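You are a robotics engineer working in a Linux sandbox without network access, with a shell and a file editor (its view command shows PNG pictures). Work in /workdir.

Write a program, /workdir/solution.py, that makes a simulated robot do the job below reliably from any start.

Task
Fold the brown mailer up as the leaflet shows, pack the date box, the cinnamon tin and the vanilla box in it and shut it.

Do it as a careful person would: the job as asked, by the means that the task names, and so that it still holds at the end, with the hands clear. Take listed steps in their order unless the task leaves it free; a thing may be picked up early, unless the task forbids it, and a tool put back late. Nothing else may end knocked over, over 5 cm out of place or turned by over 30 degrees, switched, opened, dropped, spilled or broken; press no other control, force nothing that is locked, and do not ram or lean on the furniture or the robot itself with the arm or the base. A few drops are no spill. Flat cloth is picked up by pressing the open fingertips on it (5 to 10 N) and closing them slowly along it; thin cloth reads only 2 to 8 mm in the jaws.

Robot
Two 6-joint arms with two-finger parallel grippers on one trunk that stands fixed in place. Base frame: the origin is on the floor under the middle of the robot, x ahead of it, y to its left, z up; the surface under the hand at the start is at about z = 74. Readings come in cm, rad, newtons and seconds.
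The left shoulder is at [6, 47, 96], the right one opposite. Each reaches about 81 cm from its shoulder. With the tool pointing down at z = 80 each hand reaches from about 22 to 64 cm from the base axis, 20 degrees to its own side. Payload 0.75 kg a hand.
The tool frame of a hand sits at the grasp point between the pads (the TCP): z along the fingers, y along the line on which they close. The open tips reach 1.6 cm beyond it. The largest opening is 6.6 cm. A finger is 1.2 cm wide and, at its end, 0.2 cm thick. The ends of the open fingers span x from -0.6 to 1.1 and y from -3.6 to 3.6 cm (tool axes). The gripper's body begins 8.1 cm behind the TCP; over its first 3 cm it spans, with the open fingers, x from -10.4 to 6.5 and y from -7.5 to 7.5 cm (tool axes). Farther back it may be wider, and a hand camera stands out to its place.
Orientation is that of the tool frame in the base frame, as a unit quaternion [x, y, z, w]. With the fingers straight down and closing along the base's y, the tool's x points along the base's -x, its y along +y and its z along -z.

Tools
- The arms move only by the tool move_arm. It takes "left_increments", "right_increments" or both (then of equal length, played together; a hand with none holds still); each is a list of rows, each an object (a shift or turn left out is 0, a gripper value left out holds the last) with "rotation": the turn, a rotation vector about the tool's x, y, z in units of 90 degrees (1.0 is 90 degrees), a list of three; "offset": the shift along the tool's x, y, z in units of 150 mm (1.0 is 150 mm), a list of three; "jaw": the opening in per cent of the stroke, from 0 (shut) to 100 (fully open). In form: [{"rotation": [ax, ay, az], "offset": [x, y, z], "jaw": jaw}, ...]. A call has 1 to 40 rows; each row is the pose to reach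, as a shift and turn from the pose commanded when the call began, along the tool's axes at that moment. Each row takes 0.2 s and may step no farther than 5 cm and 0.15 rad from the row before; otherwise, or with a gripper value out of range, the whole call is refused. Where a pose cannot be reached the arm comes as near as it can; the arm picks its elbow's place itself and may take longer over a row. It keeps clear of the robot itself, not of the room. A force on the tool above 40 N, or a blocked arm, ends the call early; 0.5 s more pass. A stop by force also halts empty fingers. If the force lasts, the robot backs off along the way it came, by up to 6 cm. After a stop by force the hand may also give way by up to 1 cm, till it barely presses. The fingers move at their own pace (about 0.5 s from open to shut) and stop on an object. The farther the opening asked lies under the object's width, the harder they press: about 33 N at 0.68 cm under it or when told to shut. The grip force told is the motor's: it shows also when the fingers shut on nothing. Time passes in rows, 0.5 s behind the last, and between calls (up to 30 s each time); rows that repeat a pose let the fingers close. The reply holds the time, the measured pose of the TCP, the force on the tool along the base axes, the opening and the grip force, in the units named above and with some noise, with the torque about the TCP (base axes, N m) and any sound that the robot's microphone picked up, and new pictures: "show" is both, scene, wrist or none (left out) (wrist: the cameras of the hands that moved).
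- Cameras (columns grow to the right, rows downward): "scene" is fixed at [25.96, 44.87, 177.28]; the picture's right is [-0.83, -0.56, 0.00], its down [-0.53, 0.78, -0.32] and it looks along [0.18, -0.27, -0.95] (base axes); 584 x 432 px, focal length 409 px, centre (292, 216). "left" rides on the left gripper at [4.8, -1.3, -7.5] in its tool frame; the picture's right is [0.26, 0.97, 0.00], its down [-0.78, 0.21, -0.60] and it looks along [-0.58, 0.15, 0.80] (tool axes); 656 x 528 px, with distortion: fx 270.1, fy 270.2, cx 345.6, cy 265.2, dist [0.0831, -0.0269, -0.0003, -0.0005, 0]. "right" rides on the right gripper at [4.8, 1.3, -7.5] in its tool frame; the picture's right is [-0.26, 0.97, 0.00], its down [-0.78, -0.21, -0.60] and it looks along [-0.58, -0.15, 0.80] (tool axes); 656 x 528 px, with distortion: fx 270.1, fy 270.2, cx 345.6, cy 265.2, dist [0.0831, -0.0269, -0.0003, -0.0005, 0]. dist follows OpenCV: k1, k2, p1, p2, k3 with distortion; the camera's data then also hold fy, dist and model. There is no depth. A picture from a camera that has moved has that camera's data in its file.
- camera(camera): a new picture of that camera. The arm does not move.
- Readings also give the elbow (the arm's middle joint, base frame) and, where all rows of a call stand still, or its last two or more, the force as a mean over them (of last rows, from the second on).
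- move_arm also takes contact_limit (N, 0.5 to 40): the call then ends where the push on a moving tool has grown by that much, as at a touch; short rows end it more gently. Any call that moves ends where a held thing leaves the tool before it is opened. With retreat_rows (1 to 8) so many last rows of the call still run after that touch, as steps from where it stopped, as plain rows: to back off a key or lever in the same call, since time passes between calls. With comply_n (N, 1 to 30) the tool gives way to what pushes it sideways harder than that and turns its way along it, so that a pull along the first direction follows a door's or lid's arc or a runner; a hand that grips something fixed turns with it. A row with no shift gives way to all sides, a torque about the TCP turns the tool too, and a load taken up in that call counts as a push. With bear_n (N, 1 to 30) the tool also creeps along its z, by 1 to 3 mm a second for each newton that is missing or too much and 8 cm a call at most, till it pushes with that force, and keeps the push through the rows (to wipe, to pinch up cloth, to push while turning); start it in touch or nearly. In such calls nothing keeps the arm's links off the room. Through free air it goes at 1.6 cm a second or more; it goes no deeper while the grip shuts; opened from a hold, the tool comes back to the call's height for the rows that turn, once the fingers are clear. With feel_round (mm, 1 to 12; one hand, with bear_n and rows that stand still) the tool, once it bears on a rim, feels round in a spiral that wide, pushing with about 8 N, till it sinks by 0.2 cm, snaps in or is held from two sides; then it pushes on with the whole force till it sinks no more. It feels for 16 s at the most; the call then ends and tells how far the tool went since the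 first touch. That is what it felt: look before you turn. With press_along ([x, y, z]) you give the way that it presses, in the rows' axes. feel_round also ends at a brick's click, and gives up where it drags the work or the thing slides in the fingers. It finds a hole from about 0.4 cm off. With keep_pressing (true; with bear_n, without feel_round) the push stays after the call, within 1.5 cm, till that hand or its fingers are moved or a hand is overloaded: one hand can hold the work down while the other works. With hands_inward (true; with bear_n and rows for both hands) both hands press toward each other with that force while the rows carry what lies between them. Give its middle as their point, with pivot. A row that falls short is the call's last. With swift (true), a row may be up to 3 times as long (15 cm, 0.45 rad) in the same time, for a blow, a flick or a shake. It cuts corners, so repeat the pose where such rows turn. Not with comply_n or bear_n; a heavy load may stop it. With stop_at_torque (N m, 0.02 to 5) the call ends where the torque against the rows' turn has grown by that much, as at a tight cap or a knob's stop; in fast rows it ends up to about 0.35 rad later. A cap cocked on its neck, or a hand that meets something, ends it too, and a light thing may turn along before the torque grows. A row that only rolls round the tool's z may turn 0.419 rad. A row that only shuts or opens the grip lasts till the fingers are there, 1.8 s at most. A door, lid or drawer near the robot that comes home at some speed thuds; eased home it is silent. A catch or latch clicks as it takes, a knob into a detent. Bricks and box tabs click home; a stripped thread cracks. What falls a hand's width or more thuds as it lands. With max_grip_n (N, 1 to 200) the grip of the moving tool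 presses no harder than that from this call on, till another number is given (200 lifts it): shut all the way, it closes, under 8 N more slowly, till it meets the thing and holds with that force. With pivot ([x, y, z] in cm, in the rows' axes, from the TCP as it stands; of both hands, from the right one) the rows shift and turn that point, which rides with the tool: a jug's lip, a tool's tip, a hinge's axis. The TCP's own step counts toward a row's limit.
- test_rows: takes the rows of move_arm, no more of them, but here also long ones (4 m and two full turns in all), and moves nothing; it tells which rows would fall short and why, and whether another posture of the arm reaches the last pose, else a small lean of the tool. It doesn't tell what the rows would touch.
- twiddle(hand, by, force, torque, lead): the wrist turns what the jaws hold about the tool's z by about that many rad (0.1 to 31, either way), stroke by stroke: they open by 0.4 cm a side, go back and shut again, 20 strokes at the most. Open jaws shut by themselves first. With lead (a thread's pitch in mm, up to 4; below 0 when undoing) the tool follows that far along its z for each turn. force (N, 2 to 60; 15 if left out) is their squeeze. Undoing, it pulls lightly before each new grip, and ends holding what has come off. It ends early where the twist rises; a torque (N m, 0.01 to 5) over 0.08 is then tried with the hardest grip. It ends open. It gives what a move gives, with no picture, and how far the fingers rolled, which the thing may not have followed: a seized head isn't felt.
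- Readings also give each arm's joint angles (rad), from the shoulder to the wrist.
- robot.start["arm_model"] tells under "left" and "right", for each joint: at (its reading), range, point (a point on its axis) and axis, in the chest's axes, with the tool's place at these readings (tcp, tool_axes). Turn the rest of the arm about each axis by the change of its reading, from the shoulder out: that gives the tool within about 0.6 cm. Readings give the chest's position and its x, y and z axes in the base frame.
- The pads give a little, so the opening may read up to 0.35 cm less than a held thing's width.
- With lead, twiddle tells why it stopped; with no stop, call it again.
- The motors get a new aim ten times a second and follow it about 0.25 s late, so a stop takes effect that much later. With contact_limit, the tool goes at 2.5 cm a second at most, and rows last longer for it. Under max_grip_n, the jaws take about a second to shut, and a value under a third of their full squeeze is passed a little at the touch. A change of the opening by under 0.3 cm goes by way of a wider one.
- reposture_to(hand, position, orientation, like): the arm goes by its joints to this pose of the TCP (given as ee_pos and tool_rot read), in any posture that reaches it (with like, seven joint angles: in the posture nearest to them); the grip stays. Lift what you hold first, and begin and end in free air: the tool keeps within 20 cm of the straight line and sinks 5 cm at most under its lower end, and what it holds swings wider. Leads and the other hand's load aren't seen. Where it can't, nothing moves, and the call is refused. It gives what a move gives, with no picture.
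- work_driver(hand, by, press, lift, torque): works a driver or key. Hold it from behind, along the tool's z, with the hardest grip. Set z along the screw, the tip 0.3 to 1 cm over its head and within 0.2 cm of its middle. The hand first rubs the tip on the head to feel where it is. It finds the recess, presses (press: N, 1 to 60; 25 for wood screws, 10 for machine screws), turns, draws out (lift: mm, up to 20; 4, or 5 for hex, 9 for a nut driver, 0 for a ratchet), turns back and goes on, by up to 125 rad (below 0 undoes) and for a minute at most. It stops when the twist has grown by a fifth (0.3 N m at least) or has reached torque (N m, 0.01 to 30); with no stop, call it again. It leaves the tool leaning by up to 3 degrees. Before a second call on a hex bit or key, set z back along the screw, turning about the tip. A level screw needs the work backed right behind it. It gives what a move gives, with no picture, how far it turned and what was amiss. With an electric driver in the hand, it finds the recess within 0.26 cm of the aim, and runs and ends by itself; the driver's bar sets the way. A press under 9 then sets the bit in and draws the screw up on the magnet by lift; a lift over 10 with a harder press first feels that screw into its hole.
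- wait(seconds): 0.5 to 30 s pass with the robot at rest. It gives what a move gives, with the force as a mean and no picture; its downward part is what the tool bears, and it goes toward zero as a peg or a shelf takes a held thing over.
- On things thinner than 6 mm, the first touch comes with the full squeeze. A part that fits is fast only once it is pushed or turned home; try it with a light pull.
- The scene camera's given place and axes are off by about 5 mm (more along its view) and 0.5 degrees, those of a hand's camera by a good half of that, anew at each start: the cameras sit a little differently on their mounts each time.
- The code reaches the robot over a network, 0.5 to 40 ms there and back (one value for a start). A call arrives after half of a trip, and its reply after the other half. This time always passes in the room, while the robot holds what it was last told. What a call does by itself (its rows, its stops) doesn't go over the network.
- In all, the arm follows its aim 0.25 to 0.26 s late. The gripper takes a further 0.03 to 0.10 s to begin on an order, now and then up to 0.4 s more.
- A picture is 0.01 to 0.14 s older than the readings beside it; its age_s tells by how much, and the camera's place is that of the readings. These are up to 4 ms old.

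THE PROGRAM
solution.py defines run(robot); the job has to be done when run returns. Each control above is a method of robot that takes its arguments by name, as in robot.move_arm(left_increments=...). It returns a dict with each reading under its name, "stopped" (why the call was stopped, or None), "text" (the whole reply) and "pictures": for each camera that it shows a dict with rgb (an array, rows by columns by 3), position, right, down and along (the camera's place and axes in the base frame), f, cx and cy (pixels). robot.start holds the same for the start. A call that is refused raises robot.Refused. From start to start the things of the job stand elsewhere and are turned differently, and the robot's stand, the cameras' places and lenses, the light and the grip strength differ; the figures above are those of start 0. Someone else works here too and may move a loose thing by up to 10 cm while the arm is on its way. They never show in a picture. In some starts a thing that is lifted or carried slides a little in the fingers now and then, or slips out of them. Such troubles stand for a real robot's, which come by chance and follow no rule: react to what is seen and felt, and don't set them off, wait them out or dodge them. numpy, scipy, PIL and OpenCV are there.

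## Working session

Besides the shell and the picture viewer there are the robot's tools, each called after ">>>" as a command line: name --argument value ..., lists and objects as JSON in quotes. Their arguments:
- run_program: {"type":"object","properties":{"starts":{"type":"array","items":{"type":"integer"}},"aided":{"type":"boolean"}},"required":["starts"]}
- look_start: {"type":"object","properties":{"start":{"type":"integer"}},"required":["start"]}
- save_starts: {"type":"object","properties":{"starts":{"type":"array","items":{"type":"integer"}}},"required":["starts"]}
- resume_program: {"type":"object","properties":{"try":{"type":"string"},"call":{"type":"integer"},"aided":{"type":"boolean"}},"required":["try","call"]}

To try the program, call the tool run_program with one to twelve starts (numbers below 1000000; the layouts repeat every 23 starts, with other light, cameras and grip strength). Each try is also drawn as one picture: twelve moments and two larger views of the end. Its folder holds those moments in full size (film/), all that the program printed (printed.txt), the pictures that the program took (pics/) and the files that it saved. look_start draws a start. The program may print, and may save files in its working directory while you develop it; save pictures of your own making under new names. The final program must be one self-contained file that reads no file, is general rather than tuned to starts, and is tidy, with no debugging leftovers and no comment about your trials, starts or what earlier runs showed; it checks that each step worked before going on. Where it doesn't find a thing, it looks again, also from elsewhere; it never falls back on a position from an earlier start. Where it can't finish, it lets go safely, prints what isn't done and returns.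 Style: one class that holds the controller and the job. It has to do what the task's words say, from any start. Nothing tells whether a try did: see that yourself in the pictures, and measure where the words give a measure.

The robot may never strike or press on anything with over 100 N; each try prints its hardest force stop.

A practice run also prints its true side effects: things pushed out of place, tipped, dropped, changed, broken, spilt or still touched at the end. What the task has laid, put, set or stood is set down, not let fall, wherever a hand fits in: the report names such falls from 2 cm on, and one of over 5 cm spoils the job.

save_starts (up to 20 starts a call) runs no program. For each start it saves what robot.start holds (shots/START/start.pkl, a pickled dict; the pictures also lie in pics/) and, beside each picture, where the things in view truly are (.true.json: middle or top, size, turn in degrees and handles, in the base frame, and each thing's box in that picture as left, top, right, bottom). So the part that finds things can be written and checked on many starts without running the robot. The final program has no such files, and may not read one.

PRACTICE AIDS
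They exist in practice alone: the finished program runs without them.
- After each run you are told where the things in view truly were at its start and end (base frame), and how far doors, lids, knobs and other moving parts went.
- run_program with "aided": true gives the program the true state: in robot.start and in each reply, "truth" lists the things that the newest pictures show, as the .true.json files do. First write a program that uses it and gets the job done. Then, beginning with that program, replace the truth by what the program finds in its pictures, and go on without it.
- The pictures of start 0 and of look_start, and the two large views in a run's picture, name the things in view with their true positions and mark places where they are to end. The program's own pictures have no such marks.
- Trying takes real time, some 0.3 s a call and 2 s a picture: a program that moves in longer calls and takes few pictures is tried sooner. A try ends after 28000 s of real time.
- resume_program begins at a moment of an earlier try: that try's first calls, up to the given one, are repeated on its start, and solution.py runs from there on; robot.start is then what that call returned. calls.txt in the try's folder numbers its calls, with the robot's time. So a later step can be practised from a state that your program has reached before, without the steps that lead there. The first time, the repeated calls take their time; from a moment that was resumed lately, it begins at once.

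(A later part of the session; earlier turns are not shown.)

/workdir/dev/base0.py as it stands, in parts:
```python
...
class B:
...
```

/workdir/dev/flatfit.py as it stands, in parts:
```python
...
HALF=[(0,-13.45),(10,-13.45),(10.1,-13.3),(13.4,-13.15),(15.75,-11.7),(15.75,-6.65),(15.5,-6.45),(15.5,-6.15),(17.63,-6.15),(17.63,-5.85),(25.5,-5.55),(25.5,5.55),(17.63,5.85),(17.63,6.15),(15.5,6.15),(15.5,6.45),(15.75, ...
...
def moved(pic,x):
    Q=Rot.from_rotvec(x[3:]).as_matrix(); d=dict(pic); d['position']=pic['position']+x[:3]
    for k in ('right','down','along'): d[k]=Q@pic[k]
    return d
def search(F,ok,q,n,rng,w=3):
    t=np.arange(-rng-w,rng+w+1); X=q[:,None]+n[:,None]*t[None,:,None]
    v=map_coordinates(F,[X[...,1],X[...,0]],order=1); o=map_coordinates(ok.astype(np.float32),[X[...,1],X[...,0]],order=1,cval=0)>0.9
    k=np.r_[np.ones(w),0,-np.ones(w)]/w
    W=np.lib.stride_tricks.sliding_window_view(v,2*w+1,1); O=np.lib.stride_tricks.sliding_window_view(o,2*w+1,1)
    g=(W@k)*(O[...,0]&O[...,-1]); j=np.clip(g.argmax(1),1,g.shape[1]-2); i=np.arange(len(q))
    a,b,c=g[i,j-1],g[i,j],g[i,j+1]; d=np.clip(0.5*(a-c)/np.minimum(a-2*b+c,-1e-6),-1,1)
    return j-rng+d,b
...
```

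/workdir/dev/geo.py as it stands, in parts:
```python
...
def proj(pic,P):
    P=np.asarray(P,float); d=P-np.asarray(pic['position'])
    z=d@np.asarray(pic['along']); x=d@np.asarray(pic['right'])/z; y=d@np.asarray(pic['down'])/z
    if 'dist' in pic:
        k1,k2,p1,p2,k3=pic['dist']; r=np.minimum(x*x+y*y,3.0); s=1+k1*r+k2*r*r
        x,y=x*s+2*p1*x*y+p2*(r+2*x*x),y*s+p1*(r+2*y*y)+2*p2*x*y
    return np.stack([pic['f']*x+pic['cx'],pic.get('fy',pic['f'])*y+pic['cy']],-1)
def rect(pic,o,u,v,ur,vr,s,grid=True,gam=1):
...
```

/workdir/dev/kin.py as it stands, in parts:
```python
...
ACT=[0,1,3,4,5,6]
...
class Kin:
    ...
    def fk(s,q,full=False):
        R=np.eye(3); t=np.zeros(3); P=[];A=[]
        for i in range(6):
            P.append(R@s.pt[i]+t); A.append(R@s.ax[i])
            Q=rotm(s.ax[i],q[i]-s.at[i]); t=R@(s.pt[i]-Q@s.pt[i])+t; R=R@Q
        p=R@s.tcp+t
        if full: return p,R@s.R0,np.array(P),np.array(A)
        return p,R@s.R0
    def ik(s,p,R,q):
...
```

View /workdir/dev/v.png

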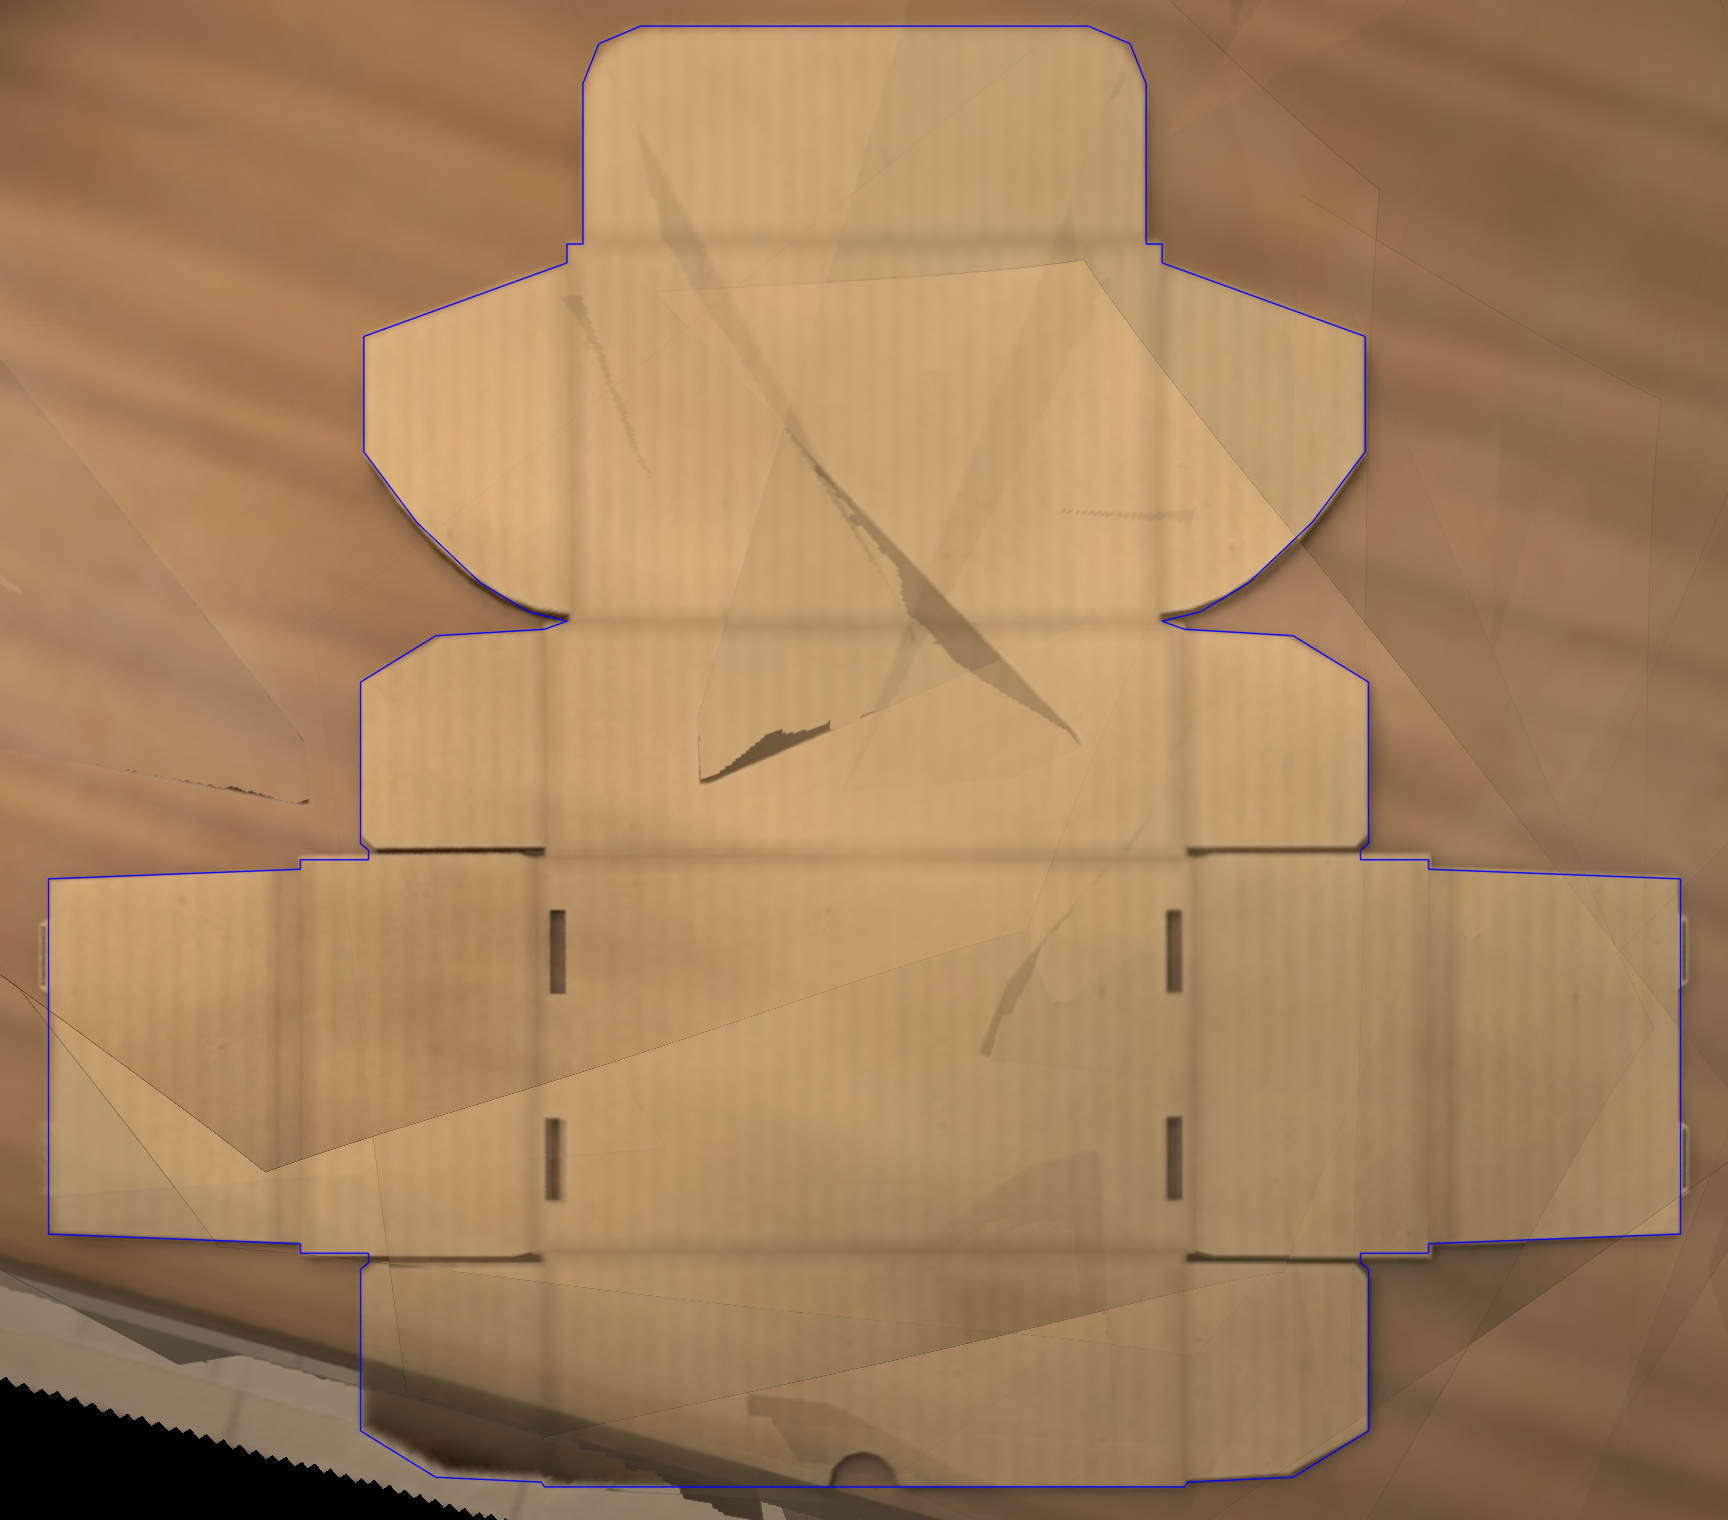

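```bash
cd /workdir && cat > dev/cal2.py <<'E'
import sys,pickle; sys.path.insert(0,'dev')
from flatfit import *; from geo import *; from kin import *
np.set_printoptions(precision=2,suppress=True,linewidth=200)
out=pickle.load(open('dev/cal27.pkl','rb')); S=pickle.load(open('shots/4/start.pkl','rb'))
def grav(K,q):
    p,R,P,A=K.fk(q,True); m=[(1,(P[1]+P[2])/2,0.8),(3,(P[2]+P[4])/2,0.8),(5,P[4]+R[:,2]*8-R[:,0]*0.8,0.9)]
    return np.array([sum(w*np.cross(c-P[j],[0,0,-9.8])@A[j] for k,c,w in m if k>=j)/100 for j in range(6)])
for h in ('left','right'):
    K=Kin(S,h); D=[o for o in out if o[0]==h]
    def cam(x,r):
        pic=r['pictures'][h]; q=np.array(r[h+'_joint angles'])[ACT]; p,R=K.fk(q)
        C=np.c_[pic['right'],pic['down'],pic['along']]; lp=R.T@(pic['position']-p); lC=R.T@C
        p2,R2=K.fk(q+x[:6]+x[12:18]*grav(K,q))
        Q=Rot.from_rotvec([0,0,x[20]]).as_matrix(); c=np.array([30.7,14.4,74])
        p2=Q@(p2-c)+c+[x[18],x[19],0]; R2=Q@R2
        d=dict(pic); d['position']=p2+R2@(lp+x[6:9]); C=R2@Rot.from_rotvec(x[9:12]).as_matrix()@lC
        d['right'],d['down'],d['along']=C.T; return d,p2,p
    for name,sg in (('off',[.04]*6+[1e-5]*6+[1e-6]*6+[.05,.05,.002]),('off+mount',[.04]*6+[.2]*3+[.005]*3+[1e-6]*6+[.05,.05,.002]),('+flex',[.04]*6+[.2]*3+[.005]*3+[.005,.005,.005,.03,.03,.03]+[.05,.05,.002])):
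        sg=np.array(sg)
        def res(y):
            x=y*sg; return np.concatenate([((proj(cam(x,r)[0],I['P'])-I['tgt'])*I['n']).sum(1) for _,r,_,I in D]+[y*3])
        r=least_squares(res,np.zeros(21),loss='cauchy',f_scale=1.5); x=r.x*sg
        print(h,name,'med px %.2f'%np.median(np.abs(r.fun[:-21])),np.degrees(x[:6]),x[6:9],np.degrees(x[9:12]),np.degrees(x[12:18]),x[18:20])
        E=[]
        for _,rr,xx,I in D:
            d,p2,p=cam(x,rr); d0=moved(rr['pictures'][h],xx)
            C=np.c_[d['right'],d['down'],d['along']];C0=np.c_[d0['right'],d0['down'],d0['along']]
            E.append(np.r_[d0['position']+C0@C.T@(p2-d['position'])-p2,np.degrees(Rot.from_matrix(C0@C.T).as_rotvec())])
        print('    rms',np.sqrt(np.mean(np.square(E),0)))
E
python3 dev/cal2.py
```

```text
left off med px 1.46 [ 0.53  1.38 -1.63 -1.06  1.67 -1.43] [-0. -0.  0.] [ 0. -0.  0.] [ 0. -0.  0. -0. -0. -0.] [-0.   -0.11]
    rms [0.33 0.43 0.2  0.82 0.7  0.5 ]
left off+mount med px 0.73 [ 0.5   0.13 -0.56 -1.04  1.25 -1.04] [-0.28 -0.07  0.51] [0.22 0.1  0.02] [-0. -0. -0.  0. -0.  0.] [ 0.14 -0.11]
    rms [0.2  0.21 0.14 0.39 0.73 0.29]
left +flex med px 0.71 [ 0.49  0.83 -0.81 -1.09  1.41 -0.93] [-0.28 -0.11  0.5 ] [0.14 0.09 0.02] [ 0.   -0.05 -0.08  0.12 -0.81 -0.18] [ 0.01 -0.  ]
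    rms [0.2  0.23 0.15 0.43 0.71 0.31]
right off med px 1.50 [-0.2  -1.39  1.77 -0.65 -0.99  0.64] [-0.  0. -0.] [-0. -0. -0.] [-0.  0. -0. -0. -0.  0.] [-0.    1.37]
    rms [0.38 0.26 0.36 0.72 0.35 0.1 ]
right off+mount med px 0.38 [ 0.41 -0.23  0.3  -0.69 -1.05  1.14] [-0.55  0.11  0.16] [-0.12 -0.32 -0.  ] [ 0.  0. -0. -0. -0.  0.] [-0. -0.]
    rms [0.12 0.12 0.11 0.32 0.37 0.07]
right +flex med px 0.38 [ 0.41 -0.18  0.42 -0.7  -0.97  1.1 ] [-0.53  0.11  0.14] [-0.12 -0.35  0.  ] [ 0.    0.   -0.06 -0.09 -0.05  3.16] [-0. -0.]
    rms [0.12 0.12 0.11 0.33 0.38 0.08]
```

```bash
cd /workdir
python3 - <<'E'
import sys,pickle; sys.path.insert(0,'dev')
from geo import *
np.set_printoptions(precision=3,suppress=True,linewidth=200)
rows=[]
for h in ('left','right'):
    ims=[]
    for i in (0,1,2,3,5,9):
        S=pickle.load(open(f'shots/{i}/start.pkl','rb')); pic=S['pictures'][h]
        p=np.array(S[h+'_ee_pos']); R=Rot.from_quat(S[h+'_tool_rot']).as_matrix()
        if i<2: print(h,R.T@(pic['position']-p),R.T@pic['right'],R.T@pic['down'],R.T@pic['along'],S[h+'_width'])
        im=(255*(pic['rgb'][130:300,190:510,::-1]/255)**0.6).astype(np.uint8); im=cv2.resize(im,None,fx=2,fy=2,interpolation=cv2.INTER_CUBIC)
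        for y in (-3.3,3.3):
            for x in (-0.6,0.6):
                q=proj(pic,p+R@[x,y,1.6]); cv2.circle(im,(int((q[0]-190)*2),int((q[1]-130)*2)),2,(0,0,255),-1)
        ims.append(im)
    rows+=[np.hstack(ims[:3]),np.hstack(ims[3:])]
cv2.imwrite('dev/v.png',np.vstack(rows[:3]))
E
```

```text
left [ 4.828 -1.264 -7.482] [0.255 0.967 0.001] [-0.775  0.205 -0.598] [-0.578  0.152  0.802] 6.61
left [ 4.832 -1.274 -7.487] [0.257 0.966 0.002] [-0.775  0.207 -0.597] [-0.577  0.152  0.802] 6.59
right [ 4.778  1.275 -7.378] [-0.256  0.967 -0.001] [-0.775 -0.206 -0.598] [-0.578 -0.152  0.802] 6.6
right [ 4.856  1.29  -7.374] [-0.256  0.967  0.   ] [-0.775 -0.205 -0.598] [-0.578 -0.153  0.802] 6.62
```

View /workdir/dev/v.png

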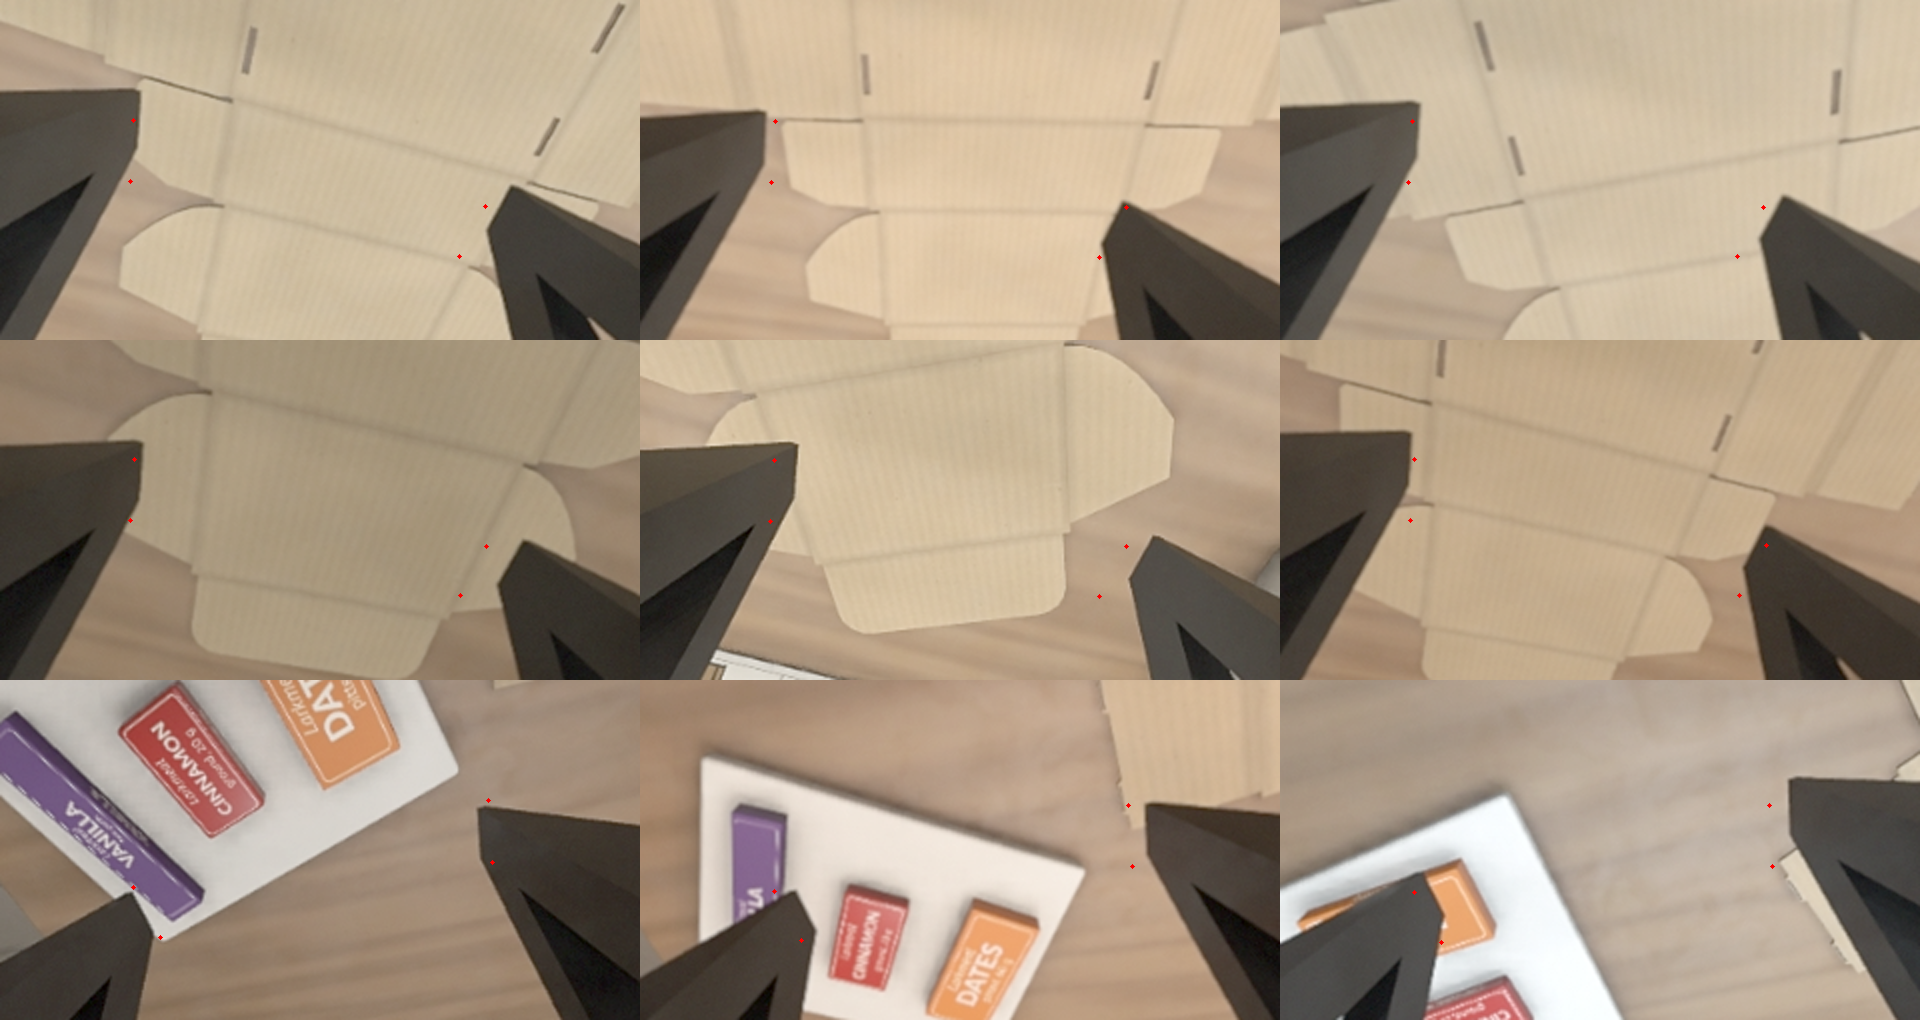

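```bash
cd /workdir && cat > dev/misc1.py <<'E'
import sys,pickle; sys.path.insert(0,'dev')
from kin import *; from geo import *; from flatfit import *
np.set_printoptions(precision=2,suppress=True,linewidth=200)
L=pickle.load(open('runs/010_start27/rec.pkl','rb'))
seen=set()
for h,c,r,p in L[1:]:
    for l in r['text'].split('\n'):
        if not l.startswith(('left_','right_','clock','chest','left joints','right joints')) and l[:25] not in seen: seen.add(l[:25]); print(l[:400])
    for k in r:
        if k not in seen: seen.add(k)
print([k for k in seen if not k.startswith(('left','right'))])
for run,st in (('010_start27',4),('010_start13',13)):
    S=pickle.load(open(f'shots/{st}/start.pkl','rb')); L=pickle.load(open(f'runs/{run}/rec.pkl','rb'))
    for h in ('left','right'):
        K=Kin(S,h); E=[];T=[]
        for hh,cmd,r,prev in L:
            if hh!=h: continue
            q=np.array(r[h+'_joint angles'])[ACT]; qc=K.ik(*cmd,q)
            if np.abs(q-qc).max()>0.05: break
            p,R,P,A=K.fk(q,True); tau=np.cross(A,p-P)@np.array(r[h+'_wrist_force'])/100+A@np.array(r[h+'_wrist_torque']); E.append(q-qc);T.append(tau)
        E=np.array(E);T=np.array(T)
        if len(E)>5: print(h,[np.polyfit(E[:,j],T[:,j],1) for j in range(6)],np.array([np.corrcoef(E[:,j],T[:,j])[0,1] for j in range(6)]))
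# plate edge
out=pickle.load(open('dev/cal27.pkl','rb')); ims=[]
for k in (2,13,16,18):
    h,r,x,I=out[k]; d=moved(r['pictures'][h],x); print(d['position'])
    ims.append(rect(d,[18.5,d['position'][1]+(8 if h=='right' else -8),74],[0,1,0],[0,0,1],(-12,12),(-8,14),18,gam=2))
cv2.imwrite('dev/v.png',np.hstack(ims))
E
python3 dev/misc1.py
```

```text
left hand out of reach, approached as far as the arm can: row 4 (row 4: joint 6 at its end (1 is at the shoulder); short by 0.4 cm and 0.07 rad)
right hand out of reach, approached as far as the arm can: row 7 (row 7: joint 6 at its end (1 is at the shoulder); short by 0.6 cm and 0.087 rad)
['pictures', 'clock', 'chest axes', 'text', 'chest position', 'truth', 'stopped']
left [array([-5.78,  0.03]), array([-1.61,  0.1 ]), array([103.13,  -0.75]), array([-2.86,  0.03]), array([29.64,  0.31]), array([0.26, 0.01])] [-0.16 -0.05  0.88 -0.19  0.21  0.07]
left [array([23.  , -0.07]), array([0.27, 0.18]), array([77.33, -0.66]), array([-2.66, -0.  ]), array([-14.21,   0.11]), array([0.69, 0.01])] [ 0.32  0.01  0.86 -0.27 -0.11  0.27]
right [array([40.05, -0.03]), array([17.75,  0.01]), array([68.43, -0.94]), array([10.48,  0.04]), array([-35.82,   0.12]), array([0.86, 0.01])] [ 0.37  0.44  0.76  0.42 -0.25  0.15]
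[23.5  24.52 96.7 ]
[19.69 -2.33 98.45]
[29.44 -4.45 91.42]
[34.96 -9.31 99.12]
```

View /workdir/dev/v.png

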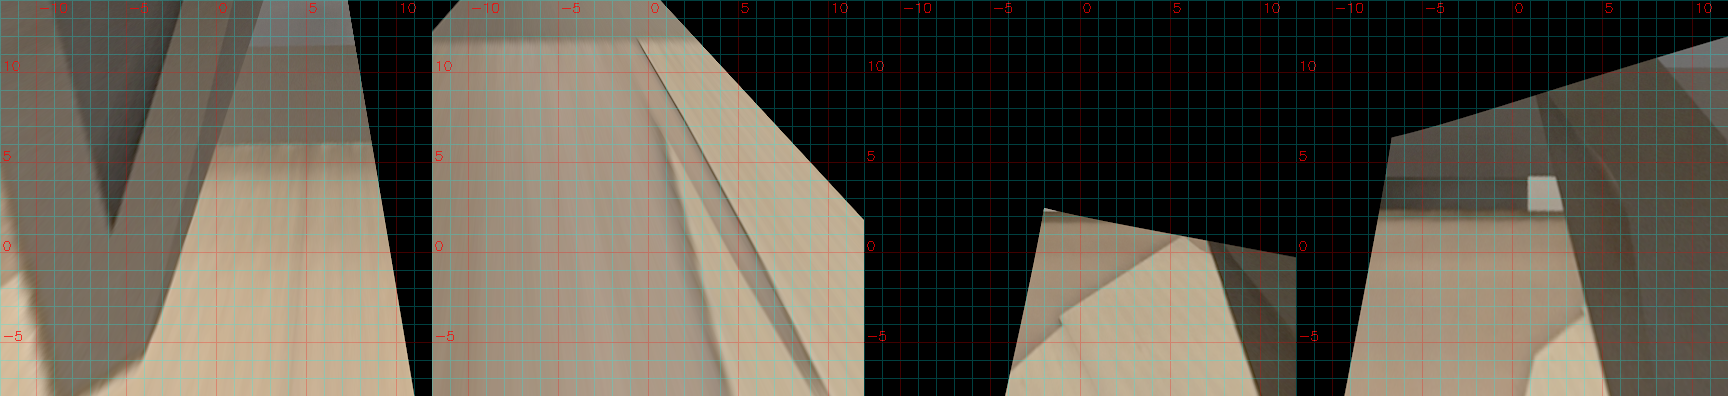

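```bash
cd /workdir
cat > dev/tips.py <<'E'
import sys,pickle; sys.path.insert(0,'dev')
from geo import *; from flatfit import search
from scipy.optimize import least_squares
np.set_printoptions(precision=2,suppress=True,linewidth=200)
# left camera pixel model: corners a(+x) b(-x), directions of long edges
M={'l':dict(a=(262,181),b=(260,209),da=(-1,0.02),db=(-0.52,0.85)),'r':dict(a=(445,228),b=(433,250),da=(0.87,0.48),db=(0.27,0.96))}
from scipy.ndimage import map_coordinates
def corners(g,m):
    a,b=np.array(m['a'],float),np.array(m['b'],float); da=np.array(m['da']);db=np.array(m['db']); cen=(a+b)/2+10*(da+db)
    segs=[(a+da*5,a+da*35),(a+(b-a)*.2,a+(b-a)*.8),(b+db*5,b+db*35)]; Q=[];N=[]
    for p,q in segs:
        n=np.array([(q-p)[1],-(q-p)[0]]); n/=np.linalg.norm(n); n*=np.sign(n@(p-cen)); Q.append(np.linspace(p,q,14)); N.append(n)
    best=max(((sum((map_coordinates(g,(q+[dx,dy]+3*n).T[::-1],order=0)-map_coordinates(g,(q+[dx,dy]-3*n).T[::-1],order=0)).sum() for q,n in zip(Q,N)),dx,dy) for dx in range(-24,25,2) for dy in range(-24,25,2)))
    lines=[]
    for q,n in zip(Q,N):
        q=q+best[1:]; s,w=search(-g,np.ones(g.shape,bool),q,np.tile(n,(len(q),1)),5,2); pts=(q+s[:,None]*n).astype(np.float32)
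        vx,vy,x,y=cv2.fitLine(pts,cv2.DIST_HUBER,0.5,0.01,0.01).ravel(); lines.append(np.array([vy,-vx,vx*y-vy*x]))
    A=np.cross(lines[0],lines[1]);B=np.cross(lines[2],lines[1]); return A[:2]/A[2],B[:2]/B[2],lines
R_=[]
for h in ('left','right'):
    O=[]
    for i in range(23):
        S=pickle.load(open(f'shots/{i}/start.pkl','rb')); pic=S['pictures'][h]; g=np.sqrt(pic['rgb'].max(2).astype(np.float32))
        p=np.array(S[h+'_ee_pos']); R=Rot.from_quat(S[h+'_tool_rot']).as_matrix()
        if h=='right': g=cv2.warpAffine(g,np.array([[-1,0,2*pic['cx']],[0,1,0]]),g.shape[::-1])
        o=[]
        for k in 'lr':
            a,b,l=corners(g,M[k]); 
            for px in (a,b,a+30*np.sign(np.dot([-l[0][1],l[0][0]],M[k]['da']))*np.array([-l[0][1],l[0][0]]),b+30*np.sign(np.dot([-l[2][1],l[2][0]],M[k]['db']))*np.array([-l[2][1],l[2][0]])):
                if h=='right': px=np.array([2*pic['cx']-px[0],px[1]])
                n=cv2.undistortPoints(px.reshape(1,1,2).astype(float),np.array([[pic['f'],0,pic['cx']],[0,pic['fy'],pic['cy']],[0,0,1]]),pic['dist']).ravel()
                d=R.T@(pic['along']+n[0]*pic['right']+n[1]*pic['down']); c=R.T@(pic['position']-p); o.append((c+d*(1.6-c[2])/d[2])[:2])
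        O.append(np.ravel(o)); 
        if i==0: print(c)
    O=np.array(O); print(h,O.mean(0),'\n',O.std(0),'\n gap',(O[:,9]-O[:,1]).mean(),(O[:,9]-O[:,1]).std(),(O[:,0]-O[:,2]).std(),(O[:,0]-O[:,8]).std(),(O[:,1]-O[:,3]).std())
E
python3 dev/tips.py
```

```text
[ 4.83 -1.26 -7.48]
left [ 0.87 -3.32 -0.18 -3.31  0.54 -4.27 -1.44 -3.76  0.83  3.36 -0.19  3.36  0.52  4.63 -1.53  4.26] 
 [0.19 0.16 0.2  0.16 0.22 0.16 0.23 0.18 0.18 0.23 0.19 0.23 0.22 0.24 0.23 0.26] 
 gap 6.684942188567903 0.20023715228895145 0.03651186494777932 0.02362740177345478 0.009559122990896752
[ 4.78  1.27 -7.38]
right [ 0.97  3.35 -0.06  3.34  0.65  4.29 -1.3   3.79  0.95 -3.19 -0.04 -3.19  0.66 -4.43 -1.35 -4.06] 
 [0.21 0.18 0.21 0.19 0.25 0.18 0.24 0.21 0.22 0.24 0.22 0.24 0.26 0.24 0.26 0.27] 
 gap -6.546344829014347 0.21512600434373572 0.03622043421270899 0.02784723965767406 0.009976017659233111
```

```bash
cd /workdir; ls; ls dev runs; wc -l dev/*.py
```

```text
dev
pics
runs
shots
solution.py
start0
dev:
a.py
b.py
base0.py
base1.py
blank_mean.png
c.py
cal1.py
cal2.py
cal27.pkl
flatfit.py
geo.py
kin.py
lag.py
m0.png
m1.png
misc1.py
mont.py
tips.py
v.png
v2.png
z0.png

runs:
003_start5
004_start0
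005_start1
006_start1
007_start1
008_start1
009_start1
010_start13
010_start27
   12 dev/a.py
    8 dev/b.py
   41 dev/base0.py
   21 dev/base1.py
   19 dev/c.py
   22 dev/cal1.py
   29 dev/cal2.py
   42 dev/flatfit.py
   26 dev/geo.py
   26 dev/kin.py
   21 dev/lag.py
   28 dev/misc1.py
   17 dev/mont.py
   35 dev/tips.py
  347 total
```

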